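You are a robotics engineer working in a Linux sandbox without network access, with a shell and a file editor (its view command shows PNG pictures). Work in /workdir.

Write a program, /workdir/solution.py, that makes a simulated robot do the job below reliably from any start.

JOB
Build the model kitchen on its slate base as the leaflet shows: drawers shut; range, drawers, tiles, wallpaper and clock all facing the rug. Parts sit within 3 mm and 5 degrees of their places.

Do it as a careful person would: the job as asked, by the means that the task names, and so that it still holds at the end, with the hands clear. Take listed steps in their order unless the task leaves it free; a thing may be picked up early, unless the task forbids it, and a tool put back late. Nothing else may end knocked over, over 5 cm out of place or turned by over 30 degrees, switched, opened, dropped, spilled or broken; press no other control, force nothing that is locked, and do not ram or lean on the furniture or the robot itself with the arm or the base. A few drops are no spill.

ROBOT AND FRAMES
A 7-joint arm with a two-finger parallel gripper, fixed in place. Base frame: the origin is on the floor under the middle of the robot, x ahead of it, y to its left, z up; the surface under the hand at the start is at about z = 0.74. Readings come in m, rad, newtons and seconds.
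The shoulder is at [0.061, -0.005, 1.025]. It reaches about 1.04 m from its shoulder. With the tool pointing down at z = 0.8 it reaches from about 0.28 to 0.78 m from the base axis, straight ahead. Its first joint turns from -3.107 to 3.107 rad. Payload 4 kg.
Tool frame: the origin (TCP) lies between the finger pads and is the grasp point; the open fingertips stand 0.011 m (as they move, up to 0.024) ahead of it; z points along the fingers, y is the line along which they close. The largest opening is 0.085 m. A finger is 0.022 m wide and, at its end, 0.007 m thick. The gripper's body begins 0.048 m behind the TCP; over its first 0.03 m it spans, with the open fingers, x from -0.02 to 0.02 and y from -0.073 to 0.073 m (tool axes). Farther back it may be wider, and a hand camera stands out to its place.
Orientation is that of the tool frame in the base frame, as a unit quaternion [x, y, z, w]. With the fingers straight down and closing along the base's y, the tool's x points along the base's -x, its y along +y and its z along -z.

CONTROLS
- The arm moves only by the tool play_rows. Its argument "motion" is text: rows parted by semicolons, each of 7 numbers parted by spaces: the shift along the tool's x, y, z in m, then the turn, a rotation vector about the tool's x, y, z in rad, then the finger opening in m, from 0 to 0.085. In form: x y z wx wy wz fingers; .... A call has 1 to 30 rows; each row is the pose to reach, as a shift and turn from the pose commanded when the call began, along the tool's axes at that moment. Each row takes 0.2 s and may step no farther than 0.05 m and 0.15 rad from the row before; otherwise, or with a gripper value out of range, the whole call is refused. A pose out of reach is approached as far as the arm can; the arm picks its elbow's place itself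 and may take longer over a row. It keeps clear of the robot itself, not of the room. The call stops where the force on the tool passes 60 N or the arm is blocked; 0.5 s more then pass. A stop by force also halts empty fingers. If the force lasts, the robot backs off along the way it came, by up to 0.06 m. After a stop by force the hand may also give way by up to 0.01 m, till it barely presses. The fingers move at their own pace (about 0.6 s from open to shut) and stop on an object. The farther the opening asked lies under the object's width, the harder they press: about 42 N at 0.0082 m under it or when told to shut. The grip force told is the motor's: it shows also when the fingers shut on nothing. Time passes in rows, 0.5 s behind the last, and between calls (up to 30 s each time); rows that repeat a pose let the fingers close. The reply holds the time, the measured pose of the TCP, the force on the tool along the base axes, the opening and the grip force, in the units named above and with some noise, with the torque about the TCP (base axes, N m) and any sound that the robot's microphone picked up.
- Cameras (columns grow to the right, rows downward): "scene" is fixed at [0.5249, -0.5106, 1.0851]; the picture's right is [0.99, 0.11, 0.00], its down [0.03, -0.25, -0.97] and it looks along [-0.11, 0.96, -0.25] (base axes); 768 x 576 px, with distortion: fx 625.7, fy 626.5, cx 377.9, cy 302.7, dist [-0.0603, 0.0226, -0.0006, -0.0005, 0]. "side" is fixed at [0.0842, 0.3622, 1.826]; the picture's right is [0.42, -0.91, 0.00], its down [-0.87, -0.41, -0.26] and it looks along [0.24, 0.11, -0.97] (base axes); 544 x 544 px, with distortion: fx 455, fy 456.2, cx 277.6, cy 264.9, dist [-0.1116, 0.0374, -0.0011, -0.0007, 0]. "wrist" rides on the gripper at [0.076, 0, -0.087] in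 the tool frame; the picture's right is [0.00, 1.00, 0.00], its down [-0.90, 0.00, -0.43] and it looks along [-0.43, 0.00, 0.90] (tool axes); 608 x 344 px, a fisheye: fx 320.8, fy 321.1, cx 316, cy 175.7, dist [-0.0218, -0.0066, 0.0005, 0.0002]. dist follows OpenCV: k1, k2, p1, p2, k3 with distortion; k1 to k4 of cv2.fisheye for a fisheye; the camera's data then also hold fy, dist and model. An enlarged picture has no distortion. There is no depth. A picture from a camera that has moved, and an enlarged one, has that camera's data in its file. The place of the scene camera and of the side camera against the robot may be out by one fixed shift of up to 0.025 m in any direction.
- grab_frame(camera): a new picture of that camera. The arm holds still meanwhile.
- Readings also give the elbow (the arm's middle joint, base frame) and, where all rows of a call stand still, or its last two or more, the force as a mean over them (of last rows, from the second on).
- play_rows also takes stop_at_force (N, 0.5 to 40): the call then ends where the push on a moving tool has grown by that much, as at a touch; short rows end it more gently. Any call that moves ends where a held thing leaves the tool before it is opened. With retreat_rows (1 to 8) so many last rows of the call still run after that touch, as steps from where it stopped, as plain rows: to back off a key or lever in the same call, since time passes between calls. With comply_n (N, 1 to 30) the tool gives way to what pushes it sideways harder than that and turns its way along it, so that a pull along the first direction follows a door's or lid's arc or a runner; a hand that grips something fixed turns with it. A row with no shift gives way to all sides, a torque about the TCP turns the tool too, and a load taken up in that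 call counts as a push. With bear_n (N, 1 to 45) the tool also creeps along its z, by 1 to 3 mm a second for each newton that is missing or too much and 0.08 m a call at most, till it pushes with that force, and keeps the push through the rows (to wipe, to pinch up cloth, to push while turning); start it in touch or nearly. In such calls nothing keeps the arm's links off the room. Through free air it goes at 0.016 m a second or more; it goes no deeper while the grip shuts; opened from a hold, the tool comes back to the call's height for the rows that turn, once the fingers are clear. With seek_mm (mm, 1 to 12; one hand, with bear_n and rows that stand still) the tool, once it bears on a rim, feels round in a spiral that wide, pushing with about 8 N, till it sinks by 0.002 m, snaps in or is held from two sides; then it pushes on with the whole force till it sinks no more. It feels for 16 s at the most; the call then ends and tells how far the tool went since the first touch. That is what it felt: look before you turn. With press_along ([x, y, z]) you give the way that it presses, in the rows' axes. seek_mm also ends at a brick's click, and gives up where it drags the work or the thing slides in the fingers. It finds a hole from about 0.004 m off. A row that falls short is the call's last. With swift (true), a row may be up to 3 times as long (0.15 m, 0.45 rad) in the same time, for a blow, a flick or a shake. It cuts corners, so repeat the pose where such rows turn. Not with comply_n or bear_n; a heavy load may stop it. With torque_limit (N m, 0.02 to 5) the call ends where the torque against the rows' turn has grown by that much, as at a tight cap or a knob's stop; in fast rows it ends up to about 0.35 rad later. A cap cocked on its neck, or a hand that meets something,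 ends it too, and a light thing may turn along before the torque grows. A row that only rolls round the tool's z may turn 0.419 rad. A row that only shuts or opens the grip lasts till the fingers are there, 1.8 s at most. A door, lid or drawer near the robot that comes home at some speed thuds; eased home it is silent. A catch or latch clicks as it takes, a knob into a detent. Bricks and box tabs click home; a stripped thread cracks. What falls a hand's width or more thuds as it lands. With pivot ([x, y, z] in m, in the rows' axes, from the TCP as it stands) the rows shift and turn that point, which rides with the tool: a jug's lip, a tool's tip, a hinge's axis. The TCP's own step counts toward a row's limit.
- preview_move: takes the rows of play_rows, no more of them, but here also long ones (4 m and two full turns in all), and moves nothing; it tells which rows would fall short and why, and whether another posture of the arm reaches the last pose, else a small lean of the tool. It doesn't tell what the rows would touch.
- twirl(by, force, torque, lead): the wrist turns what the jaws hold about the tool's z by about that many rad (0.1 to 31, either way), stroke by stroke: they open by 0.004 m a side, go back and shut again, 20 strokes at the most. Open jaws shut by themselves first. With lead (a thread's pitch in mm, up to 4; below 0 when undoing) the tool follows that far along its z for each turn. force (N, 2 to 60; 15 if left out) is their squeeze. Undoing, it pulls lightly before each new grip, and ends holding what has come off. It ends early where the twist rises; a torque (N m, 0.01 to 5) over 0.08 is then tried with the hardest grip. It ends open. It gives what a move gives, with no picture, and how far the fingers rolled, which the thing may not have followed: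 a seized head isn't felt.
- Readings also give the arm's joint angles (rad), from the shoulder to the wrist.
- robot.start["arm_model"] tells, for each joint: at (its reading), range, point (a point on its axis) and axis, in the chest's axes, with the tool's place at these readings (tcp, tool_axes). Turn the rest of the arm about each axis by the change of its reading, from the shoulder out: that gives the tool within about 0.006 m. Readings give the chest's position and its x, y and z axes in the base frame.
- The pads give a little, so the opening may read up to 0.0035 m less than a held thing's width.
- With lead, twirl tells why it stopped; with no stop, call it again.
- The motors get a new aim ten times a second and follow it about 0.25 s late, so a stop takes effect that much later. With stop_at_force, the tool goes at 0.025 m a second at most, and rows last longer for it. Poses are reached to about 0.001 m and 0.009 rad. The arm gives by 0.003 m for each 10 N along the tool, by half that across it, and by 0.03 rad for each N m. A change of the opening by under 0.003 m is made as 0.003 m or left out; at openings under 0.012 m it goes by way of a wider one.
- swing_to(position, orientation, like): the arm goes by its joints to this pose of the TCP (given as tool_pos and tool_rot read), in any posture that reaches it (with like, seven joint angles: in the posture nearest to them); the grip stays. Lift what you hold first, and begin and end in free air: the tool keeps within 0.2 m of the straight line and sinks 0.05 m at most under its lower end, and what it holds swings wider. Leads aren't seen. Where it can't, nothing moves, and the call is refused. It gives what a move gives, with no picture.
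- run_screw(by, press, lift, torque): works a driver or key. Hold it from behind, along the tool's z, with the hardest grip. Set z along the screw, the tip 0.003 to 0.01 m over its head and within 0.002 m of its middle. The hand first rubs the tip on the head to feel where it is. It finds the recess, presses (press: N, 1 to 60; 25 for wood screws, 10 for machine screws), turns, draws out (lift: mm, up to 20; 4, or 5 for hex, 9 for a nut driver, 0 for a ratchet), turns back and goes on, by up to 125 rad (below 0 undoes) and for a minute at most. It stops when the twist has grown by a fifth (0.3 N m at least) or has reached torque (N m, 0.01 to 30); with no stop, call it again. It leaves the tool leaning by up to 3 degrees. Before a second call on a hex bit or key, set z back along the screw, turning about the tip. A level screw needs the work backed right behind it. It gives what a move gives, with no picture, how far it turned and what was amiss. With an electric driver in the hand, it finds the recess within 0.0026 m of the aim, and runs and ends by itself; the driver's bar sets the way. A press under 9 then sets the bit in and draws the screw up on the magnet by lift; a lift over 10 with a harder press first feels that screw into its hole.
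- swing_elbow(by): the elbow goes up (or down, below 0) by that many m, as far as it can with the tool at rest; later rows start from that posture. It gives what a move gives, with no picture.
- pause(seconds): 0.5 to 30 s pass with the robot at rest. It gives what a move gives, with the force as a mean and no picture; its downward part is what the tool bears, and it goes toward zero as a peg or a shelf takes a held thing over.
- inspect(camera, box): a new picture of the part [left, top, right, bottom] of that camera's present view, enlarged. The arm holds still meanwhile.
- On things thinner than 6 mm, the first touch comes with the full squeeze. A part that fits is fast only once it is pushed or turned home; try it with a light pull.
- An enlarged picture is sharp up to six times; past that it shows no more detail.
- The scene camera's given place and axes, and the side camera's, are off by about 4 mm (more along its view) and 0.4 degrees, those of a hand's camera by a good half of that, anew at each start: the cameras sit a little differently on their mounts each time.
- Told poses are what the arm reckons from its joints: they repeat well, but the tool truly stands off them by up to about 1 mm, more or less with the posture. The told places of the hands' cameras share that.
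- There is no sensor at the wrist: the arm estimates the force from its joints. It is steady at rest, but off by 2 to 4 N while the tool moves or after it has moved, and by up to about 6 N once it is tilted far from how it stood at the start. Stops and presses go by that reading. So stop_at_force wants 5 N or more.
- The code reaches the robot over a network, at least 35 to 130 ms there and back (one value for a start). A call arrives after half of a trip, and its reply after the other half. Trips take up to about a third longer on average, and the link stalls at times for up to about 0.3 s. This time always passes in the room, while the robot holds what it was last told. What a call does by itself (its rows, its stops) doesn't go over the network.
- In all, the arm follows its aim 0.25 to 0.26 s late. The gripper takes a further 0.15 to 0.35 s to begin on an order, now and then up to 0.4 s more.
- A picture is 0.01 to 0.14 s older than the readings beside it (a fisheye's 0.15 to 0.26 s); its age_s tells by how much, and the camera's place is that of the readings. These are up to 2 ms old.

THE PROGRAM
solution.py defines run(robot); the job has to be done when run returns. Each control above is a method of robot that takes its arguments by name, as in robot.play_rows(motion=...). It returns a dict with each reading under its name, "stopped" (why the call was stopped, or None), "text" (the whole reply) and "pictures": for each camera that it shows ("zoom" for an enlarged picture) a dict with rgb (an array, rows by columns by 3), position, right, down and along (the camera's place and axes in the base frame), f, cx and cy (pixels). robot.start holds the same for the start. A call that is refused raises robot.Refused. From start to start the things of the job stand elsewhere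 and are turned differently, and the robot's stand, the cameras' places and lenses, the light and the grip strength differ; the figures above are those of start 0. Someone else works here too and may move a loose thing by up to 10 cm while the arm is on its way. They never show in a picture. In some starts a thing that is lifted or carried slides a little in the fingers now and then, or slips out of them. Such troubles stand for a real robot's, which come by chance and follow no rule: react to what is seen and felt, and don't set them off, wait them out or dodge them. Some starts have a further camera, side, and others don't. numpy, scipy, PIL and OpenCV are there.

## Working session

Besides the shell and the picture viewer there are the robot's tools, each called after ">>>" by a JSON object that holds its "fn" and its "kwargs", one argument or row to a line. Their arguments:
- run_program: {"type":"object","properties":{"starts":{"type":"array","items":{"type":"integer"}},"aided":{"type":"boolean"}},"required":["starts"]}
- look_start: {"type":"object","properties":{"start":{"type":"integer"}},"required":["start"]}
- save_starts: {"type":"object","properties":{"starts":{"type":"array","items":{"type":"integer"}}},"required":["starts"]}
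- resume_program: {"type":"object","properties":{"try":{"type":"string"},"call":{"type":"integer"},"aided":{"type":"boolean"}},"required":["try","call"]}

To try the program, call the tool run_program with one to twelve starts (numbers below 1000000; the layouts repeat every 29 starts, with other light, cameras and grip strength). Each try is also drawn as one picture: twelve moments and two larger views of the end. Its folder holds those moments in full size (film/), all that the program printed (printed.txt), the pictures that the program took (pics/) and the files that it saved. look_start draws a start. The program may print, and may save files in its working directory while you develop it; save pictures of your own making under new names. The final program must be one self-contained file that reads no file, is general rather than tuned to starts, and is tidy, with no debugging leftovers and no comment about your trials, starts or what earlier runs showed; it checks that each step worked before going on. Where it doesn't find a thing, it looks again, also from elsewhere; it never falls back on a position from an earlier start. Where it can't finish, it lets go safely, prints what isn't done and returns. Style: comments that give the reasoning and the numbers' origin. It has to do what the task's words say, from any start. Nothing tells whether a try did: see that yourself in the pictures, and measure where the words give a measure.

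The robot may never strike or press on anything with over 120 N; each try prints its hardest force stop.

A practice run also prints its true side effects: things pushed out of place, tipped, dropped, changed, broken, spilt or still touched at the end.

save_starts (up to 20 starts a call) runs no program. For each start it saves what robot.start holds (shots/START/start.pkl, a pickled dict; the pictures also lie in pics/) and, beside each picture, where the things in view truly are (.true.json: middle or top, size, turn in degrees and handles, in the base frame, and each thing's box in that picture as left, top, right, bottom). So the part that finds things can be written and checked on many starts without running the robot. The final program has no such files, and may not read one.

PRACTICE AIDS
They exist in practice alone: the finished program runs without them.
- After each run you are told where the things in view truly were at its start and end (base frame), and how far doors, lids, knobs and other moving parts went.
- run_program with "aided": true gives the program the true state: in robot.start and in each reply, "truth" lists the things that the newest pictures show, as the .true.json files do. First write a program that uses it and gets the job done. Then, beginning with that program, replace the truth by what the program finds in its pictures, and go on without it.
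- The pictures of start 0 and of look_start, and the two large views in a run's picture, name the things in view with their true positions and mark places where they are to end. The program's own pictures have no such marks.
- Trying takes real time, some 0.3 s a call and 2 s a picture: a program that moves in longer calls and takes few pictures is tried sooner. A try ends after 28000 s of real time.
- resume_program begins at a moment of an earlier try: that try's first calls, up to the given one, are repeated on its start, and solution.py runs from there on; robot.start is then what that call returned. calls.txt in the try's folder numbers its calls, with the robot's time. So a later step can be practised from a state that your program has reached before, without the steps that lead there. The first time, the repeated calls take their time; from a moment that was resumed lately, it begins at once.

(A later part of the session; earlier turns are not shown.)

```bash
cd /workdir; cat src/g_scout.py src/f_find.py
```

```text
# ---------------------------------------------------------------- moving about and taking stock

TALLEST = 1.015  # the leaflet's top is at 1.004
OVER_PARTS = TABLE + 0.09  # no loose part is higher than 77 mm
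CARRY = TABLE + 0.008  # what slips out of the fingers should not fall far
SURE, LIKELY, POSSIBLE = 0.66, 0.5, 0.33  # grades: parts get 0.55 to 0.9, bare table and shadows under 0.45
FALLEN = 0.56, 0.53, 0.49  # the least grades of a fit in all six ways, as the search widens; chance gets 0.3 to 0.5
TOPS = BASE, RACK, CARCASS, WORKTOP, RANGE, MANTEL


def around(X, half, count=3):
    """A level square of points."""
    steps = np.linspace(-half, half, count)
    return X + np.array([(x, y, 0) for x in steps for y in steps])


class Scout:
    """Moves the hand through the free room, and finds out with its camera what stands where."""

    def __init__(self, robot):
        self.robot, self.arm, self.world = robot, Arm(robot), World()
        self.floor = TALLEST  # the hand stays above this between tasks
        self.held, self.hold = None, None  # the thing in the fingers and its pose in the tool frame
        self.width = 0.0  # of the held thing between the pads
        self.base, self.table_tones = None, None

    def holding(self):
        """Empty fingers go on to the opening that was asked for."""
        return bool(self.held) and self.arm.opening > (self.arm.grip + self.width) / 2

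    def load(self):
        openings = [self.arm.opening] if self.held or abs(self.arm.opening - self.arm.grip) < 3 * MM else [self.arm.opening, self.arm.grip]
        return [(hand(opening), np.eye(4)) for opening in openings] + ([(self.held.shape, self.hold)] if self.held else [])

    def load_at(self, T):
        return [(shape, T @ G) for shape, G in self.load()]

    def move(self, poses, **options):
        if not self.arm.follow(poses, **options):
            log("STOP", self.arm.reply["joint angles"], joints(poses[-1]), polar(poses[-1]), apart(poses[-1], self.arm.tool))  # DEV
            raise Trouble(f"the arm stopped ({self.arm.stop})")

    def go(self, goal):
        """Takes the hand to that pose through free room; what it holds stays low where it can."""
        _, q2, q3, q4, q5, q6, _ = self.arm.reply["joint angles"]
        if not self.held and (min(q2, q4, q6) < 0 or abs(q3) > 1 or abs(q5) > 1.7):
            log("UNFOLD", self.arm.reply["joint angles"])  # DEV
            self.unfold(polar(self.arm.aim)[0])
        # A part may slide on the way, and turn by 8 degrees.
        way = self.held and self.world.low_route(self.arm.aim, goal, self.load(), CARRY, LOW_MARGIN + 0.13 * min(self.held.shape.radius, 0.1))
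        log("  low way", way and (len(way), round(max(T[2, 3] for T in way) - goal[2, 3], 3))) if self.held else None  # DEV
        way = way or sum(self.world.route(self.arm.aim, goal, self.load(), self.floor), [])
        for stretch in np.array_split(way, 1 + len(way) // 9):
            self.move(stretch)
            # The arm lets its elbow drift sideways, which would cost reach.
            if abs(self.arm.reply["joint angles"][2]) > 0.35:
                before = self.arm.reply["joint angles"][2]  # DEV
                self.arm.note(self.robot.swing_elbow(by=0.2))
                log("  elbow", before, self.arm.reply["joint angles"]) if abs(before) > 0.7 or abs(self.arm.reply["joint angles"][2]) > 0.3 else None  # DEV

    def look(self, points, far, towards=EZ, half=1.0, but=()):
        self.go(self.world.viewpoint(points, far, towards, self.arm.aim, self.floor, but))
        return self.arm.picture(points.mean(0), half)

    def looks(self, wishes):
        """Takes those of the looks that the arm can get to."""
        views = []
        for wish in wishes:
            for _ in range(2):
                try:
                    views.append(self.look(*wish))
                    break
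                except Trouble as trouble:
                    log("look skipped:", trouble)  # DEV
                    if not self.arm.stop:
                        break
                    self.unfold(polar(self.arm.aim)[0])
        return views

    def unfold(self, bearing):
        """Lifts the hand and brings the arm into the posture that joints() plans with."""
        T = from_polar([min(bearing, MAST - 0.25), 0.48, 1.1, 0, -0.3, 0])
        self.arm.follow([moved(self.arm.aim, EZ * max(TALLEST + 0.04 - self.arm.aim[2, 3], 0))])
        for _ in range(4):
            try:
                self.arm.note(self.robot.swing_to(position=T[:3, 3].tolist(), like=joints(T).tolist(),
                                                  orientation=Rotation.from_matrix(T[:3, :3]).as_quat().tolist()))
                self.arm.aim, self.arm.stop = T, None
                return
            except self.robot.Refused:  # it is too near the robot's body to swing, so it goes part of the way by rows
                log("  swing refused")  # DEV
                self.arm.follow([between(self.arm.aim, T, 0.4)])
        raise Trouble("the arm cannot unfold")

    def find_base(self):
        """Looks for the base where the fixed camera is aimed, then ever farther to both sides."""
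        scene = self.robot.start["pictures"]["scene"]
        bearing = polar(pose(scene["position"] + scene["along"] * (TABLE - scene["position"][2]) / scene["along"][2]))[0]
        self.world.add(STAND, pose(scene["position"]))
        self.unfold(bearing)
        for offset in (0, 1.1, -1.1):
            middle = np.clip(bearing + offset, -2.4, 2.4)
            spots = [from_polar([middle + aside, 0.53, TABLE, 0, 0, 0]) for aside in (-0.45, 0, 0.45)]
            views = self.looks((around(T[:3, 3], 0.1), 0.4, EZ + 0.3 * T[:3, 0]) for T in spots)
            chart = Chart(views, flat(*SHOULDER[:2], TABLE, middle) @ flat(0.15, -0.6, 0), (0.7, 1.2), cell=2.5 * MM)
            for _, place in chart.candidates(BASE.shape, BASE.upright, 2 * np.pi, 0)[:2]:
                # The camera's mount is not known yet, so one view is fitted on its own, in all six ways.
                poses = [place @ spin(EZ * way) @ BASE.upright for way in (0, np.pi)]
                view = best_views(BASE.shape, poses[0], views, (), 1)
                T, share, _ = max((refine(BASE.shape, T, view, (6, 5, 4, 3, 2, 1.5, 1.5), (0.01,) * 3 + (0.02, 0.02, 0.05)) for T in poses),
                                  key=lambda fit: fit.share)
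                if share > 0.5:
                    return flat(*T[:2, 3], TABLE + BASE_HEIGHT, yaw_of(T)), views
        raise Trouble("the base was not found")

    def calibrate(self, B, views, gazes):
        """Adds views of the base from all sides, and works out from them where the camera truly sits on the hand."""
        for far, lean, side, roll in gazes:
            R = from_polar([polar(B)[0], 0, 0, side, -lean, roll])[:3, :3]
            T = pose(B[:3, 3] - R @ (CAMERA[:3, 3] + far * SIGHT), R)
            T = moved(T, EZ * max(self.floor + 0.015 - T[2, 3], 0))
            if joints(T) is not None and self.world.clearance([(hand(WIDE_OPEN), T)], 0.02) > CRUISE_MARGIN:
                self.go(T)
                views.append(self.arm.picture(B[:3, 3], 0.16))
        self.arm.mount[:], B, agreed = calibrate(BASE.shape, B, views)
        log("calibrated", agreed, self.arm.mount[:3, 3] / MM, turn_of(self.arm.mount) / DEG, B[:3, 3] / MM, yaw_of(B) / DEG)  # DEV
        if agreed < 4:
            raise Trouble("the views of the base do not agree")
        return B

    def fence(self, name, inward, offset):
        self.world.fences[name] = self.base.T[:3, :3] @ inward, apply(self.base.T, -np.multiply(inward, offset))

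    def take_stock(self):
        """Finds the tall things from high up, looks behind them, and then finds the loose parts."""
        B, views = self.find_base()
        self.base = self.world.add(BASE, self.calibrate(B, views, [(0.35, 0, 0, roll) for roll in (1.3, 2.6, -1.3, -2.6)]))
        B = pose((*self.base.T[:2, 3], TABLE), self.base.T[:3, :3])
        # The kit lies within half a metre of the base; the room beyond that is never looked at.
        self.fence("left", EX, 0.59)
        self.fence("right", -EX, 0.59)
        self.fence("back", -EY, 0.3)
        area = B @ flat(-0.6, -0.21, 0), (1.14, 0.62)
        row = (-0.45, -0.27, -0.09, 0.09, 0.27, 0.43)
        spots = [(x, -0.04, 0) for x in row] + [(x, 0.2, 0) for x in row[::-1]] + [(x, 0.22, 0.1) for x in (-0.3, -0.05, 0.25)]
        views += self.looks((around(apply(B, spot), 0.08), 0.36, EZ - 8 * spot[2] * B[:3, 1]) for spot in spots)
        chart = Chart(views, *area, self.world.bodies(), 2 * MM)
        self.table_tones = np.median(chart.tones[chart.seen], 0)
        for kind in (FULL_RACK, LEAFLET):
            found = sightings(kind, chart, self.table_tones, self.world.bodies(), 6, facing=SHOULDER)
            log(kind.name, [(round(g, 2), apply(inv(B), T[:3, 3])[:2] / MM) for g, T in found])  # DEV
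            if not found or found[0][0] < POSSIBLE:
                raise Trouble(f"the {kind.name} was not found")
            if kind is FULL_RACK:
                for part, T in {RACK: np.eye(4), **IN_RACK}.items():
                    self.world.add(part, found[0][1] @ T)
            else:  # its foot stands on the table, so the room's wall is no nearer than that
                self.fence("back", -EY, apply(inv(B) @ self.world.add(kind, found[0][1]).T, kind.shape.corners)[:, 1].max())
        self.floor = OVER_PARTS
        # Only views from another distance tell a shift of the camera from a tilt.
        self.base.T = self.calibrate(self.base.T, views, [(0.19, 0, 0, roll) for roll in (0, 1.4, 2.8, -1.4, -2.8)])
        views += self.look_behind(views, apply(B, [(x, y, 0.01) for x in np.arange(-0.48, 0.43, 0.02) for y in np.arange(-0.16, 0.39, 0.02)]))
        self.arm.tag = "examine"  # DEV
        self.find(STOCK, Chart(views, *area, self.world.bodies()))
        for _ in range(2):
            if all(self.missing(kind) <= 0 for kind in STOCK if kind not in (NUT, HINGE)):
                break
            self.find(STOCK, self.chart(self.comb(*self.whole_table()), *self.whole_table()))
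        # What things stand on is table, and a table is convex.
        feet = np.vstack([apply(T, shape.corners) for shape, T in self.world.bodies(*self.world.all(STAND))])
        self.world.table = ConvexHull(feet[feet[:, 2] < TABLE + 0.01, :2]).equations

    def look_behind(self, views, points):
        """Further views of those points that fewer than two views show."""
        bodies, more = self.world.bodies(), []
        points = np.array([X for X in points if not misplaced(VASE.shape, pose(X), bodies)])
        shown = sum(view.shows(points, bodies, 20) & (np.linalg.norm(points - view.eye, axis=1) < 0.55) for view in views)
        for _ in range(6):
            missed = points[shown < 2]
            near = np.linalg.norm(missed[:, None] - missed, axis=2) < 0.09
            if not len(missed) or near.sum(1).max() < 6:
                break
            patch = missed[near[near.sum(1).argmax()]]
            aside = unit(self.world.random.normal(size=3))
            for view in self.looks([(patch, 0.28, EZ + 0.3 * aside)]):
                more.append(view)
                shown = shown + view.shows(points, bodies, 20)
            shown = shown + 0.5 * (np.linalg.norm(points - patch.mean(0), axis=1) < 0.09)  # gives up on what stays hidden
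        return more

    def comb(self, corner, size):
        """Fresh views of an area from close by, each from a side of its own."""
        xs, ys = (np.linspace(0, s, 2 * int(np.ceil(s / 0.17)) + 1)[1::2] for s in size)
        spots = [apply(corner, (x, y, 0.01)) for k, y in enumerate(ys) for x in xs[::1 - 2 * (k % 2)]]
        spots = [X for X in spots if not misplaced(VASE.shape, pose(X), [thing.body for thing in self.world.all(LEAFLET)])] or spots
        spots *= 3 if len(spots) == 1 else 1
        sides = [turn(EZ * a) @ EX for a in self.world.random.uniform(0, 7) + 2.2 * np.arange(len(spots))]
        return self.looks((around(X, 0.07), 0.26, EZ + 0.3 * side) for X, side in zip(spots, sides))

    def chart(self, views, corner, size, level=TABLE):
        taller = [(shape, T) for shape, T in self.world.bodies() if level == TABLE or apply(T, shape.corners)[:, 2].max() > level + 8 * MM]
        return Chart(views, corner @ flat(-0.03, -0.03, level - TABLE), np.add(size, 0.06), taller, 1.2 * MM)

    def whole_table(self):
        return self.base.T @ flat(-0.52, -0.19, -BASE_HEIGHT), (0.96, 0.58)

    def missing(self, kind):
        return STOCK.get(kind, 1) - len(self.world.all(kind))

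    def find(self, kinds, chart):
        """Adds what is missing of these kinds to the world, after a closer look where there is doubt."""
        for kind in kinds:
            if self.missing(kind) <= 0:
                continue
            for grade, T in sightings(kind, chart, self.table_tones, self.world.bodies(), self.missing(kind) + 4):
                if self.missing(kind) <= 0 or grade < POSSIBLE or misplaced(kind.shape, T, self.world.bodies()):
                    continue
                first = grade  # DEV
                seen = kind
                if kind in (NUT, HINGE):
                    if grade < 0.45:
                        continue
                elif grade < SURE or kind is LID:
                    grade, seen, T = self.examine(kind, T)
                log(f"{kind.name} {first:.2f} -> {seen.name} {grade:.2f}", apply(inv(self.base.T), T[:3, 3])[:2] / MM)  # DEV
                if grade > LIKELY or seen in (NUT, HINGE) and grade > 0.4:
                    self.world.add(seen, T)

    def examine(self, kind, T):
        """Looks at a doubtful find from close by; returns the grade, kind and pose that suit it best."""
        X, radius, bodies = apply(T, kind.shape.middle), kind.shape.radius, self.world.bodies()
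        aside = np.cross(EZ, unit(X - SHOULDER))
        views = self.looks((around(X, radius / 2), 0.2 + radius, EZ + side * aside, radius + 0.04) for side in (-0.3, 0.3))
        chart = Chart(views, pose((*(X[:2] - radius - 0.025), TABLE)), (2 * radius + 0.05,) * 2, bodies, MM)
        rivals = [rival for rival in STOCK if self.missing(rival) > 0 and 0.6 < rival.shape.radius / radius < 1.6]
        found = [(grade, rival, U) for rival in rivals for grade, U in sightings(rival, chart, self.table_tones, bodies, 2)]
        return max(found, key=lambda find: find[0], default=(0, kind, T))

    def hunt(self, thing, views, corner, size, ruled_out):
        """The grade and pose of a fallen thing in the views: on any of its sides, on the table or on something under where it was."""
        kind, shape, bodies, middle = thing.kind, thing.shape, self.world.bodies(), apply(corner, (*np.divide(size, 2), 0))
        tops = [apply(other.T, other.shape.solids[0])[:, 2].max() for other in self.world.things
                if other.kind in TOPS and np.linalg.norm(other.centre - middle) < other.shape.radius + np.linalg.norm(size) / 2]
        found, best = [(LIKELY, thing.T)], (0, None)
        for level in [TABLE, *{round(top / LAYER): top for top in tops if top < thing.centre[2] + 0.01}.values()]:
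            chart, busy = self.chart(views, corner, size, level), 0.06 * (level > TABLE)  # chance finds more among the model's edges
            found += [(grade - busy, T) for rest in kind.rests for grade, T in sightings(kind, chart, self.table_tones, bodies, 2, rest)]
        found = [(grade, apply(T, kind.core), T) for grade, T in sorted(found, key=lambda find: -find[0])]
        for _ in range(5):
            found = [find for find in found if all(np.linalg.norm(find[1] - X) > 0.012 for X in ruled_out)]
            if not found or found[0][0] < 0.8 * POSSIBLE or best[0] > SURE:
                break
            ruled_out.append(found[0][1])
            first = len(SAVED)  # DEV
            grade, T = self.verify(kind, [T for _, X, T in found if np.linalg.norm(X - ruled_out[-1]) < shape.radius][:5])
            # A fit just where the thing was last thought to be is hardly chance.
            grade += 0.1 * (np.linalg.norm(apply(T, shape.middle) - thing.centre) < 3 * MM and T[2, :3] @ thing.T[2, :3] > 0.99)
            log(f"hunt#{first} {kind.name} {found[0][0]:.2f} -> {grade:.2f}", apply(inv(self.base.T) @ T, shape.middle) / MM, "up", T[2, :3])  # DEV
            for entry in SAVED[first:]:  # DEV
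                entry["fits"] = [(kind.name, T)]  # DEV
            best = max(best, (grade, T), key=lambda entry: entry[0])
        return best

    def verify(self, kind, seeds):
        """Looks at a fallen thing from three sides; returns the grade and pose that suit it best."""
        shape, bodies, turned = kind.shape, self.world.bodies(), self.world.random.uniform(0, 7)

        def from_sides(T, sides):
            return self.looks((around(apply(T, kind.core), shape.radius / 2), 0.15 + shape.radius, EZ + 0.45 * turn(EZ * (turned + side)) @ EX,
                               shape.radius + 0.03) for side in sides)

        grade, T = settle(kind, seeds, from_sides(seeds[0], (0, 2.1, 4.2)), self.table_tones, bodies)
        # Among so many poses one fits fairly by chance, but it would not fit further pictures too.
        views = from_sides(T, (5.25, 3.15, 1.05)) if 0.42 < grade < SURE else []
        if views:
            log(f"  doubt {grade:.2f}")  # DEV
            fit = refine(shape, T, views, (2, 1.2, 0.8, 0.6), (MM,) * 3 + (0.03, 0.03, 0.03 * (kind.turns != ROUND)), bodies, blur=BLUR)
            grade = fit.share - off_colour(kind, T, views, self.table_tones, bodies)
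        return grade, T

    def find_again(self, thing, fallen):
        """Finds a part that has got away: round where it was last, farther off, then all over the table."""
        kind, X, ruled_out, best = thing.kind, thing.centre, [], (0, None)
        wanted = self.missing(kind) - 1
        halves = [0.06 + kind.shape.radius, 0.14 + kind.shape.radius][1 - fallen:]
        areas = [(pose((X[0] - half, X[1] - half, TABLE)), (2 * half, 2 * half)) for half in halves] + [self.whole_table()]
        for area, enough in zip(areas, FALLEN[-len(areas):]):
            views = self.comb(*area)
            if not fallen and kind in STOCK:
                self.find([kind], self.chart(views, *area))
            if self.missing(kind) > wanted:
                best = max(best, self.hunt(thing, views, *area, ruled_out), key=lambda entry: entry[0])
                if best[0] > enough:
                    self.world.add(kind, best[1])
            if self.missing(kind) <= wanted:
                self.world.all(kind)[-1].doubtful = True
                return
        raise Trouble(f"the {kind.name} is nowhere to be seen")

    def find_group(self, things):
        """Finds again things that have been moved as one, on the table; the first carries the others."""
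        first, X = things[0], things[0].centre
        solids = [apply(inv(first.T) @ thing.T, solid) / MM for thing in things if thing.kind is not DRAWER for solid in thing.shape.solids]
        kind = Kind("group", Shape(solids, first.shape.paint, 6), (BASE if first.kind is BASE else FULL_RACK).colours)
        area, others = (pose((X[0] - 0.27, X[1] - 0.27, TABLE)), (0.54, 0.54)), self.world.bodies(*things)
        self.floor = TALLEST
        try:
            views = self.looks((around(X + shift, 0.08), 0.36, EZ, 1.0, things) for shift in around(np.zeros(3), 0.1, 2))
        finally:
            self.floor = OVER_PARTS
        found = sightings(kind, Chart(views, *area, others, 2 * MM), self.table_tones, others, 4, facing=SHOULDER)
        log("group", first.kind.name, [(round(g, 2), (T[:3, 3] - first.T[:3, 3]) / MM) for g, T in found])  # DEV
        if not found or found[0][0] < POSSIBLE:
            raise Trouble(f"the {first.kind.name} is nowhere to be seen")
        # A long thing fits nearly as well when shifted along itself, so nearness counts too.
        D = max(found, key=lambda find: find[0] - min(2 * apart(find[1], first.T)[0], 0.1))[1] @ inv(first.T)
        for thing in things:
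            thing.T = D @ thing.T


# ---------------------------------------------------------------- telling things in pictures

def best_views(shape, T, views, others, count):
    X = apply(T, shape.p[::1 + len(shape.p) // 40])
    worth = np.array([view.shows(X, others).mean() ** 2 * view.f / np.linalg.norm(view.eye - X.mean(0)) for view in views])
    return [views[k] for k in np.argsort(-worth)[:count] if worth[k] > 0.1 * worth.max()]


def level_slack(T, shift, yaw):
    """Slack (see refine) of a thing that stays on a level surface, on whichever side it rests."""
    up = np.abs(T[2, :3])
    return np.r_[shift * np.sqrt(np.maximum(1 - up ** 2, 0)), yaw * up]


def footprint(X):
    return cv2.convexHull((X[:, :2] / MM).astype(np.float32))


def misplaced(shape, T, others, leeway=0.0):
    """Whether it would hang in the air, or run into another thing by more than that share of its outline."""
    corners = apply(T, shape.corners)
    outline, bottom = footprint(corners), corners[:, 2].min()
    carried = on_table = bottom < TABLE + 0.012
    for other, U in others:
        theirs = apply(U, other.corners)
        low = theirs[theirs[:, 2] < bottom + 0.04]
        area = cv2.intersectConvexConvex(outline, footprint(low))[0] if len(low) else 0
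        rise = theirs[:, 2].max() - bottom  # pegs stand up to 7 mm out of a top
        if area > 60 + leeway * cv2.contourArea(outline) and (on_table or rise > 8 * MM):
            return True
        carried |= area > 0 and abs(rise) < 8 * MM
    return not carried


def off_hue(kind, tones, table_tones):
    """How far tones are from the nearest of this kind's hues, which count from the table's. Full sun washes hues out."""
    seen, glare, offs = (tones - table_tones)[..., 1:], np.clip((tones[..., 0] - 4.9) / 0.4, 0, 1), []
    for hue in kind.colours[:, 1:]:
        depth = np.clip(seen @ hue / (hue @ hue + 1e-6), 0.75 - 0.55 * glare, 1.3)
        offs.append(np.linalg.norm(seen - depth[..., None] * hue, axis=-1))
    return np.maximum(np.min(offs, 0) - 0.07 - 0.1 * glare, 0)


def off_colour(kind, T, views, table_tones, others):
    """How much the colour within the outline speaks against this kind; brightness counts against the table round it."""
    shape, random, offs = kind.shape, np.random.default_rng(0), []
    inside = apply(T, shape.middle + 0.75 * np.sqrt(random.random((60, 1))) * (random.choice(shape.p, 60) - shape.middle))
    outside = lathe([(shape.radius + 0.012, TABLE)], *apply(T, shape.middle)[:2])
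    for view in views:
        spots = inside[view.shows(inside, others)], outside[view.shows(outside, [*others, (shape, T)])]
        if len(spots[0]):
            tones, table = (view.tones(view.project(X))[:, 0] if len(X) else table_tones[None] for X in spots)
            darker = np.abs(np.median(tones[:, 0]) - np.median(table[:, 0]) - kind.colours[:, 0]).min()
            offs.append(0.6 * np.median(off_hue(kind, tones, table_tones)) + 0.08 * np.clip(darker - 0.35, 0, 1))
    return np.median(offs) if offs else 0.1


def sightings(kind, chart, table_tones, others, count, rest=None, facing=None):
    """Likely poses of that kind of thing on the chart, each with a grade from 0 to about 0.9."""
    shape, leeway, rest = kind.shape, 0.0 if rest is None else 0.4, kind.upright if rest is None else rest
    spins = kind.turns != ROUND or abs(rest[2, 2]) < 0.9
    width, depth, _ = np.ptp(apply(rest, shape.corners), axis=0)
    # From above a thing is easily taken the wrong way round, a nearly square one also sideways.
    ways = np.arange(0, 2 * np.pi, np.pi / 2 if abs(width - depth) < 0.15 * width else np.pi) if spins and kind.turns != 2 else [0]
    blur = min(width, depth, 0.04) / 4 / chart.cell
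    handicap = 0.6 * off_hue(kind, cv2.GaussianBlur(np.where(chart.seen[..., None], chart.tones, table_tones), (0, 0), blur), table_tones)
    found = []
    for score, place in chart.candidates(shape, rest, 2 * np.pi / max(kind.turns, 1) * spins, handicap):
        poses = [place @ spin(EZ * way) @ rest for way in ways]
        poses = [T for T in poses if chart.covers(apply(T, shape.corners), 0.03) and not misplaced(shape, T, others, leeway)]
        poses = [T for T in poses if facing is None or unit(facing - T[:3, 3]) @ T[:3, 1] < -0.2]
        views = best_views(shape, poses[0], chart.views, others, 3 if shape.radius < 0.1 else 6) if poses else []
        if not views:
            continue
        if shape.radius > 0.15:  # its long edges say little about where it stands along them
            shifts = [np.outer(spaced(0.09, 0.003), T[:3, 0]) for T in poses]
            poses = [moved(T, s[search(shape, [T], s, views, 0.003, others).argmax()]) for T, s in zip(poses, shifts)]
        T, share, _ = max((refine(shape, T, views, (4, 3, 2, 1.5, 1.2), level_slack(T, 5 * MM, 0.15 * spins), others) for T in poses),
                          key=lambda fit: fit.evidence)
        found.append(((score + share) / 2 - off_colour(kind, T, views, table_tones, others), T))
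        if len(found) == count:
            break
    return sorted(found, key=lambda sighting: -sighting[0])


def attitudes(kind, seeds):
    """Poses round these ones, tilted in steps of 6 mm at the rim, and for a small thing all its other attitudes too."""
    shape, X = kind.shape, apply(seeds[0], kind.core)
    steps = np.arange(-3, 4) * min(6 * MM / shape.radius, 10 * DEG)
    poses = [about(apply(T, kind.core), seeds[0][:3, :3] @ w) @ T for T in seeds for w in across(seeds[0], steps)]
    if shape.radius < 0.06:
        z = np.linspace(-0.99, 0.99, 80)
        ups = np.c_[np.sqrt(1 - z * z)[:, None] * np.c_[np.cos(2.4 * np.arange(80)), np.sin(2.4 * np.arange(80))], z]  # a golden spiral
        if kind.turns == ROUND:
            ups = [turn(EX * a * DEG) @ EZ for a in range(5, 180, 10)]
        tilts = [turn(unit(np.cross(up, EZ)) * np.arccos(up[2])) for up in ups]
        poses += [pose(X, turn(EZ * yaw * DEG) @ R) @ pose(-kind.core) for R in tilts for yaw in range(0, 360, 15)]
    return poses


def across(T, steps):
    """A grid of turns about the two of a pose's axes that are nearest to level."""
    a, b = np.eye(3)[np.argsort(np.abs(T[2, :3]))[:2]]
    return [s * a + t * b for s in steps for t in steps]


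def lies(shape, T, others):
    """Whether it touches the table or another thing there, and runs into neither. Pegs may reach into it."""
    height = apply(T, shape.corners)[:, 2].min() - TABLE
    touched = [(other, U) for other, U in others if gap(shape, T, other, U, 3 * MM) < 3 * MM]
    deepest = min([height] + [other.distance(apply(inv(U) @ T, shape.p)).min() for other, U in touched])
    return deepest > -2.5 * MM and (height < 3 * MM or bool(touched))


def settle(kind, seeds, views, table_tones, others):
    """The grade and the pose of a thing that lies somewhere near the seeds: any way up, or leaning on something."""
    shape, poses = kind.shape, attitudes(kind, seeds)
    step = max(0.1 * min(shape.radius, 0.04), 2.5 * MM)
    sideways = spaced(max(2 * step, 0.01 * (kind.turns == ROUND), 7.5 * MM), step)
    shifts = np.array(list(itertools.product(sideways, sideways, np.arange(-2, 4) * step)))
    scores = search(shape, poses, shifts, views, step)
    starts = [moved(poses[k], shifts[scores[k].argmax()]) for k in np.argsort(-scores.max(1))[:30]]
    slack = (4 * MM,) * 3 + (0.15, 0.15, 0.15 * (kind.turns != ROUND))
    fits = [refine(shape, T, views, (4, 3, 2, 1.2, 0.8, 0.6), slack, others, blur=BLUR) for T in seeds + starts]
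    fits = [fit for fit in fits if lies(shape, fit.T, others)]
    graded = [(fit.evidence - fit.length * off, fit.share - off, fit.T) for fit in fits for off in [off_colour(kind, fit.T, views, table_tones, others)]]
    _, grade, T = max(graded, key=lambda entry: entry[0], default=(0, 0, seeds[0]))
    return grade, levelled(kind, T)


def levelled(kind, T):
    """The pose without what is mere noise in its tilt; a round thing is spun so that its x is level."""
    middle = apply(T, kind.shape.middle)
    if kind.turns == ROUND and abs(T[2, 2]) < 0.999:
        T = T @ spin(EZ * np.arctan2(T[2, 0], -T[2, 1]))
    up = T[:3, :3] @ max((rest[2, :3] for rest in kind.rests), key=lambda up: up @ T[2, :3])
    if up[2] > np.cos(1.2 * MM / min(kind.shape.radius, 0.04)):
        T = about(middle, unit(np.cross(up, EZ)) * np.arccos(min(up[2], 1))) @ T
        height = apply(T, kind.shape.corners)[:, 2].min() - TABLE
        T = moved(T, EZ * sum(level - height for level in (0, BASE_HEIGHT) if abs(level - height) < 2.5 * MM))
    return T
```

```bash
cd /workdir; cat dev/l.sh; dev/l.sh 048_start22 150 | tail -50; ls runs/048_start22 | head -20; ls runs/048_start22/pics | wc -l
```

```text
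#!/bin/bash
sed 's/np.float64//g; s/array//g' /workdir/runs/$1/log.txt | grep -v "REPLY out of reach\|  elbow\|  sides\|  rivals" | cut -c1-${2:-170}
[2184]   fit#294 mantel 0.78 1693 [-0.09  0.04  0.  ] -0.0 
[2186]   feel [0. 0. 0.] [ 0.64 -0.23  0.63] [ 1.81 -1.89  2.82]
[2192]   fit#296 plant 0.86 87 [-0.39  0.51 -0.  ] 0.0 
[2192] BUILT 16 plant [-0.19 -0.35 -0.1 ] -0.2
[2192] CHECKPOINT 16 1601
[2192] === 17 vase
[2212]   fit#298 vase 0.75 221 [-0.26  0.29 -0.  ] -0.0 
[2212] plan vase 0.53 [ 0.    0.   26.18] [ 0.  0. -1.] 0.0388 0.0308
[2222]   fit#299 vase 0.79 111 [ 0.22 -0.22 -0.  ] -0.0 
[2222]   fit#299 vase 0.79 111 [ 0.22 -0.22 -0.  ] -0.0 
[2225]   fit#300 vase 0.76 105 [-0.02 -0.04 -0.  ] -0.0 
[2225]   fit#300 vase 0.78 216 [-0.01 -0.01 -0.  ] -0.0 
[2228]   fit#301 vase 0.76 102 [-0.09  0.15 -0.  ] 0.0 
[2228]   fit#301 vase 0.77 320 [-0.03  0.04 -0.  ] -0.0 
[2229]   gripped 18.8 18.8 23.9 [2.1  0.35 0.66]
[2230]   fit#302 vase 0.79 95 [-0.31 -0.51  0.  ] -0.0 
[2231]   low way (37, (0.0))
[2244]   held#303 0.87
[2245]   fit#304 mantel 0.83 802 [-0.28  0.47  0.  ] 0.0 
[2247]   held#305 0.85
[2248]   fit#306 mantel 0.83 1521 [-0.   -0.01  0.  ] -0.0 
[2251]   held#307 0.82
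[2252]   fit#308 mantel 0.83 2195 [0.02 0.   0.01] -0.0 
[2255]   feel [0. 0. 0.] [ 0.34 -0.06  0.06] [ 0.6  -1.06  0.7 ]
[2260]   fit#310 vase 0.75 221 [-0.18  0.51  0.  ] -0.0 
[2260] BUILT 17 vase [-0.41 -0.09 -0.01] -0.1
[2260] CHECKPOINT 17 1652
[2260] === 18 clock
[2260] Traceback (most recent call last):
  File "solution.py", line 6, in run
    b.build_all(); log('DONE')
    ~~~~~~~~~~~^^
  File "/workdir/src/l_job.py", line 307, in build_all
    self.build(number)
    ~~~~~~~~~~^^^^^^^^
  File "/workdir/src/l_job.py", line 123, in build
    plan, thing = self.fetch(place), self.held
                  ~~~~~~~~~~^^^^^^^
  File "/workdir/src/l_job.py", line 84, in fetch
    thing = loose[np.argmin([cost - 20 * self.on_base(thing) for cost, thing in zip(costs, loose)])]
                  ~~~~~~~~~^^^^^^^^^^^^^^^^^^^^^^^^^^^^^^^^^^^^^^^^^^^^^^^^^^^^^^^^^^^^^^^^^^^^^^^^
    return _wrapfunc(a, 'argmin', axis=axis, out=out, **kwds)
    return _wrapit(obj, method, *args, **kwds)
    result = getattr(arr, method)(*args, **kwds)
ValueError: attempt to get argmin of an empty sequence

[2263] CPU 253
calls.txt
cp_0.pkl
cp_1.pkl
cp_10.pkl
cp_11.pkl
cp_12.pkl
cp_13.pkl
cp_14.pkl
cp_15.pkl
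cp_16.pkl
cp_17.pkl
cp_2.pkl
cp_3.pkl
cp_4.pkl
cp_5.pkl
cp_6.pkl
cp_7.pkl
cp_8.pkl
cp_9.pkl
cp_stock.pkl
862
```

```bash
cd /workdir; dev/l.sh 048_start22 130 | awk '/CHECKPOINT stock/{exit} {print}' | head -70; cat src/d_parts.py | sed -n 1,159p
```

```text
[52] calibrated 6 [ 0.55  1.73 -1.75] [-0.04 -0.19 -0.13] [289.99 473.56 762.  ] -44.95549320095418
[129] full rack [((0.61), ([-258.97,  152.32])), ((0.3), ([-519.61,   67.51])), ((0.3), ([-245.06,   95.38])), ((0.24), ([-452.89,
[129] leaflet [((0.54), ([100.21, 201.8 ])), ((0.52), ([100.22, 201.86])), ((0.33), ([ 344.51, -189.3 ])), ((0.31), ([-378.17, -18
[178] calibrated 17 [ 0.74  0.95 -1.84] [-0.15 -0.24 -0.09] [289.98 473.59 762.  ] -44.99794044480508
[220] range 0.77 -> range 0.77 [-268.61   41.38]
[220] carcass 0.81 -> carcass 0.81 [-201.95  -53.03]
[220] carcass 0.77 -> carcass 0.77 [-284.33  -35.23]
[220] mantel 0.86 -> mantel 0.86 [ 36.16 135.85]
[220] drawer 0.82 -> drawer 0.82 [   4.55 -140.87]
[220] drawer 0.77 -> drawer 0.77 [226.63 -73.27]
[220] drawer 0.76 -> drawer 0.76 [397.9 132.1]
[220] drawer 0.73 -> drawer 0.73 [366.54  14.04]
[220] drawer 0.73 -> drawer 0.73 [206.97  59.69]
[220] drawer 0.70 -> drawer 0.70 [312.64 -91.4 ]
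[220] worktop 0.79 -> worktop 0.79 [-149.41 -133.55]
[220] worktop 0.77 -> worktop 0.77 [-342.23 -132.25]
[220] hinge 0.51 -> hinge 0.51 [-540.06   97.04]
[220] hinge 0.48 -> hinge 0.48 [-476.58   94.87]
[220] scone board 0.83 -> scone board 0.83 [ 131.9 -133.2]
[247] vase 0.58 -> vase 0.78 [235.11  -2.13]
[258] plant 0.63 -> plant 0.70 [303.46  75.46]
[270] clock 0.46 -> clock 0.49 [277.87 407.95]
[276] clock 0.42 -> clock 0.45 [298.21 408.05]
[298] clock 0.39 -> clock 0.37 [-587.05  145.21]
[304] clock 0.36 -> clock 0.40 [-585.94  144.29]
[314] hotplate lid 0.71 -> hotplate lid 0.78 [-405.43  -12.91]
[322] hotplate lid 0.66 -> hotplate lid 0.73 [-385.31   59.46]
[322] nut 0.57 -> nut 0.57 [-539.84  -70.33]
[322] nut 0.57 -> nut 0.57 [-478.36  -70.01]
[322] nut 0.56 -> nut 0.56 [-539.93  -10.35]
[322] nut 0.53 -> nut 0.53 [-478.     -9.92]
[468] clock 0.44 -> clock 0.50 [275.21 410.4 ]
[488] clock 0.42 -> clock 0.34 [ -48.   -227.84]
[502] clock 0.41 -> clock 0.49 [291.   410.27]
[511] clock 0.40 -> clock 0.32 [490.17 291.63]
[530] clock 0.40 -> clock 0.31 [ -58.55 -222.88]
[702] clock 0.53 -> clock 0.44 [461.05 324.47]
[709] clock 0.51 -> clock 0.48 [523.88 316.54]
[715] clock 0.47 -> clock 0.45 [462.23 340.2 ]
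[723] clock 0.42 -> clock 0.49 [337.67 410.26]
[734] clock 0.42 -> clock 0.44 [380.8  408.02]
[734] COMPARE []


# ---------------------------------------------------------------- the kit, as measured in pictures
# Each part has its origin under its middle, x along its width and its front towards -y.

def band(x0, x1, y0, y1, bright=True):
    """The long edges of a stripe painted on the plane z = 0."""
    corners = [(x0, y0, 0), (x1, y0, 0), (x1, y1, 0), (x0, y1, 0)][::1 if bright else -1]
    return [(a, b, EZ) for a, b in zip(corners, corners[1:] + corners[:1]) if np.abs(np.subtract(a, b)).max() > 3]


def ring(x, y, r, bright):
    a = np.linspace(0, 2 * np.pi, 33)[::1 if bright else -1]
    corners = np.c_[x + r * np.cos(a), y + r * np.sin(a), 0 * a]
    return [(p, q, EZ) for p, q in zip(corners, corners[1:])]


def hole(x, r):
    """The dark mouth of a hole in the underside."""
    return [(p, q, -EZ) for p, q, _ in ring(x, 0, r, True)]


def peg(x, y, z, height, radius):
    return lathe([(radius, z), (radius, z + height - 2.5), (0.72 * radius, z + height)], x, y, 12)


BASE_HEIGHT = 22 * MM
PEG_ROW, TILE_SLOT, WALL_SLOT = 13.2, 43.55, 63.5


def base_shape():
    """The base, with its origin on top: two slots, the joints of the slates and the rug's rings."""
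    paint = band(-125.6, 125.6, WALL_SLOT - 3.8, WALL_SLOT + 3.8, False) + band(-95.7, 95.7, TILE_SLOT - 3.25, TILE_SLOT + 3.25, False)
    for y, x0, x1 in ((24.6, -130, 130), (-8.4, -130, 130), (-41.4, -130, -15), (-41.4, 48, 130)):
        paint += band(x0, x1, y - 0.74, y + 0.74)
    for first, y0, y1 in ((-83.2, 27, 34), (-110, -6, 22), (-83.2, -39, -10), (-110, -72, -44)):
        for x in np.arange(first, 130, 50.93):
            if y0 > -10 or not -15 < x < 48:
                paint += band(x - 0.74, x + 0.74, y0, y1)
    for k in range(7):
        paint += ring(16, -44.7, 26.5 - 3 * k, k % 2 == 0)
    pegs = [peg(s * x, PEG_ROW, 0, 7, r) for x, r in ((40.4, 4.2), (81, 3.2), (113, 3.2)) for s in (1, -1)]
    return Shape([box(-134.8, 134.8, -74.4, 74.4, -BASE_HEIGHT / MM, 0)] + pegs, paint, 4)


def carcass_shape():
    sides = [box(-29, -25.5, -23.5, 23.5, 0, 68.6), box(25.5, 29, -23.5, 23.5, 0, 68.6), box(-25.5, 25.5, 20.5, 23.5, 0, 68.6)]
    boards = [box(-25.5, 25.5, -23.5, 20.5, *z) for z in ((0, 9.1), (26.1, 28.6), (45.6, 48.1), (65.1, 68.6))]
    return Shape(sides + boards + [peg(x, -2.3, 68.6, 4.4, 3) for x in (-16, 16)])


def drawer_shape():
    return Shape([box(-27.3, 27.3, -23.5, -19.5, 0, 17.2), box(-24.6, -21.6, -19.5, 23.5, 0, 15.7), box(21.6, 24.6, -19.5, 23.5, 0, 15.7),
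                  box(-21.6, 21.6, 20.5, 23.5, 0, 15.7), box(-21.6, 21.6, -19.5, 20.5, 0, 2)])


def range_shape():
    """A block under a plate with three pegs; five bright handles stand off its front."""
    front = pose((0, -25.7, 0), turn(EX * np.pi / 2))
    handles = [band(x - 4.6, x + 4.6, z - 1.2, z + 1.2) for x, z in ((-51.7, 50), (35.8, 50), (-51.7, 22.3), (-2.8, 22.3), (35.8, 22.3))]
    blocks = [box(-66.4, 66.4, -25.5, 25.5, 67.3, 71.3), box(-66.4, 66.4, -23.6, 25.5, 0, 67.3)]
    return Shape(blocks + [peg(x, 0.2, 71.3, 5.5, 3) for x in (-42, 6.2, 45.2)],
                 [(*apply(front, (a, b)), -EY) for a, b, _ in sum(handles, [])], 3)


def mantel_shape():
    return Shape([box(-101, 101, -9.9, 9.9, 14, 17.3), box(-99, 99, -7.5, 7.5, 0, 14), box(55.2, 65.2, -2.3, 2.3, 17.3, 22.2),
                  peg(-64.9, 0, 17.3, 5.4, 2.7), peg(-19.7, 0, 17.3, 5.4, 2.7)], step=3)


def clock_shape():
    """A drum on a foot; only the front has the dark dial."""
    a = np.arange(25) * np.pi / 12
    dial = np.c_[12 * np.cos(a), np.full(25, -6), 20.9 - 12 * np.sin(a)]
    drum = lathe([(14.1, -5.9), (14.1, 5.9)])[:, [0, 2, 1]] + [0, 0, 20.9]
    return Shape([drum, box(-10.9, 10.9, -6.85, 6.85, 0, 8.2)], [(p, q, -EY) for p, q in zip(dial, dial[1:])])


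def leaflet_shape():
    """An A3 sheet with a printed frame, leaning back over its foot plate; the origin is under its lower edge."""
    sheet = pose((0, 0, 5), turn(EX * 60 * DEG))
    frame = band(-201.5, -200.5, 7, 250, False) + band(200.5, 201.5, 7, 250, False) + band(-201, 201, 6.8, 7.8, False)
    return Shape([apply(sheet, box(-210, 210, 0, 300, -3, 0)), box(-203, 203, 10, 192, 0, 4)],
                 [(*apply(sheet, (a, b)), sheet[:3, 2]) for a, b, _ in frame], 8)


class Kind:
    """A sort of thing: its shape, its tones against the table's, and how often it looks the same in a turn."""

    def __init__(self, name, shape, colours=(0, 0, 0), turns=1):
        self.name, self.shape, self.colours, self.turns = name, shape, np.atleast_2d(colours), turns
        self.upright = flat(0, 0, -shape.lo[2])
        self.core = (shape.p[shape.sharp].min(0) + shape.p[shape.sharp].max(0)) / 2  # the middle, not counting leaves and scones

    def marks(self):
        """The edges that tell its front from its back: those that a half turn does not bring onto others."""
        p = self.shape.p
        return self.shape.weighted(1 * ((cKDTree(p * [-1, -1, 1]).query(p)[0] > 2.6 * MM) | self.shape.bright.any(1)))

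    def rests(self):
        """The ways in which it can lie on a level surface, from upright to upside down."""
        faces, middle, poses = ConvexHull(self.shape.corners).equations, self.core, [self.upright]
        for down in {ROUND: (EY,), 2: (EY, EX), 1: (EY, -EY, EX, -EX)}[self.turns] + (EZ,):
            # It lies on the face of its hull that is under its middle.
            *normal, offset = min(faces[faces[:, :3] @ down > 0.1], key=lambda f: -(f[:3] @ middle + f[3]) / (f[:3] @ down))
            R = Rotation.align_vectors([-EZ, np.cross(down, EZ) + EX * down[2]], [normal, np.cross(down, EZ) + EX * down[2]], [1e3, 1])[0].as_matrix()
            poses.append(pose(-(R @ middle) * [1, 1, 0] - EZ * offset, R))
        return poses


ROUND = 0
BASE = Kind("base", base_shape(), (-0.3, 0, -0.05))
CARCASS = Kind("carcass", carcass_shape(), (-0.14, 0.28, 0.31))
DRAWER = Kind("drawer", drawer_shape(), (-0.22, 0.15, 0.11))
WORKTOP = Kind("worktop", Shape([box(-28.9, 28.9, -25.4, 25.4, 0, 7.6)], hole(-16, 3.5) + hole(16, 3.5)), (-0.67, -0.03, -0.09), 2)
RANGE = Kind("range", range_shape(), [(-0.66, -0.08, -0.1), (-0.9, -0.6, -0.15)])
SCONES = Kind("scone board", Shape([lathe([(17, 0), (17, 9.5)])], hole(0, 3.7), vague=[lathe([(13.5, 9.5), (12.5, 18)], sides=12)]), (-0.3, 0.29, 0.26), ROUND)
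LID = Kind("hotplate lid", Shape([lathe([(15, 0), (15, 4)]), lathe([(15.5, 4), (15.5, 9.1), (12, 10), (7, 10.7), (1, 11)])], hole(0, 3.7)),
           (0, 0.02, 0.04), ROUND)
TILES = Kind("tile panel", Shape([box(-95, 95, -3, 3, 0, 130)], step=4))
MANTEL = Kind("mantel", mantel_shape(), (-0.12, 0.22, 0.3))
PLANT = Kind("plant", Shape([lathe([(7.9, 0), (9.5, 15.8)])], hole(0, 3.3), vague=[lathe([(5, 15.8), (9, 26), (4, 35)], sides=12)]),
             [(-0.7, -0.1, 0.06), (-0.4, 0.65, 0.13), (-0.8, -0.45, 0.16)], ROUND)
VASE = Kind("vase", Shape([lathe([(6.9, 0), (9.4, 5), (9.1, 12.3), (3.55, 18.3)]), lathe([(3.55, 18.3), (3.55, 21)])], hole(0, 3.3)),
            (-0.35, -0.6, -0.23), ROUND)
CLOCK = Kind("clock", clock_shape(), [(-0.14, 0.23, 0.38), (-0.95, -0.08, -0.13)])
WALL = Kind("wallpaper wall", Shape([box(-124.5, 124.5, -3.5, 3.5, 0, 196)], step=4))
RACK = Kind("rack", Shape([box(-90, 90, *y, 0, 23.5) for y in ((-19, -4), (4, 38), (46, 61))], step=4))
# The two panels stand in the rack's slots, whose floors are 5 mm up; the wall leans back a little.
IN_RACK = {TILES: flat(0, 0, 5 * MM), WALL: pose((0, 42 * MM, 5 * MM), turn(EX * -1.5 * DEG))}
FULL_RACK = Kind("full rack", Shape([solid / MM for solid in RACK.shape.solids]
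                                    + [apply(T, kind.shape.corners) / MM for kind, T in IN_RACK.items()], step=6), (-0.2, 0, 0))
LEAFLET = Kind("leaflet", leaflet_shape(), (0.1, -0.02, -0.05))
STAND = Kind("scene camera", Shape([box(-80, 80, -80, 80, -350, 80)], step=20))  # with room to spare
# The spares of another job lie beside the kit; the nuts look much like the lids.
NUT = Kind("nut", Shape([lathe([(12.4, 0), (12.4, 8), (10.7, 14), (6.2, 18.5), (1, 20)])]), (0.05, 0.02, 0.03), ROUND)
HINGE = Kind("hinge", Shape([box(-12, 12, -62, 62, 0, 10), box(-17, 17, 56, 80, 0, 30)], step=4), (-0.65, -0.29, -0.08))

# Large things first: what is found is ruled out as a place for the smaller ones.
STOCK = {RANGE: 1, CARCASS: 2, MANTEL: 1, DRAWER: 6, WORKTOP: 2, HINGE: 2, SCONES: 1, VASE: 1, PLANT: 1, CLOCK: 1, LID: 2, NUT: 4}

# Where the pads may pinch: the closing axis and the block between them (mm). The first is the best;
# the last ones are for parts that are hard to reach or have fallen over.
PINCHES = {
    CARCASS: [(EX, box(-29, 29, -8, 8, 46, 66)), (EY, box(-8, 8, -23.5, 23.5, 45, 68)), (EX, box(-29, 29, -8, 8, 60, 68)),
              (EY, box(-8, 8, -23.5, 23.5, 61, 68)), (EX, box(-29, 29, -8, 8, 8, 28)), (EY, box(-8, 8, -23.5, 23.5, 2, 28))],
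    DRAWER: [(EX, box(-27.3, 27.3, -23.5, -19.5, 2, 16)), (EY, box(-8, 8, -23.5, 23.5, 2, 15)), (EX, box(-24.6, 24.6, -4, 12, 2, 15))],
    WORKTOP: [(EX, box(-28.9, 28.9, -8, 8, 2, 7.6)), (EY, box(-8, 8, -25.4, 25.4, 2, 7.6))],
    RANGE: [(EY, box(x - 8, x + 8, -25.4, 25.4, *z)) for z in ((48, 70), (62, 70), (8, 30)) for x in (0, -35, 35)]
           + [(EZ, box(x - 8, x + 8, -15, 15, 0, 71.3)) for x in (-18, 26)],
    SCONES: [(EX, box(-17, 17, -3, 3, 2, 9.5))],
    LID: [(EX, box(-15.5, 15.5, -3, 3, 3, 9))],
    MANTEL: [(EY, box(x - 8, x + 8, -9.9, 9.9, 5, 17.3)) for x in (0, -40, 40, -80, 80)] + [(EZ, box(2, 18, -7, 7, 0, 17.3))],
    PLANT: [(EX, box(-9.5, 9.5, -3, 3, 10, 15.8))],  # a cone creeps up the pads, so it starts near their tips
    VASE: [(EX, box(-9.4, 9.4, -3, 3, 4, 12))],
    CLOCK: [(EY, box(-8, 8, -6.85, 6.85, 2, 8.2)), (EX, box(-14.1, 14.1, -5, 5, 17, 25))],
}
```

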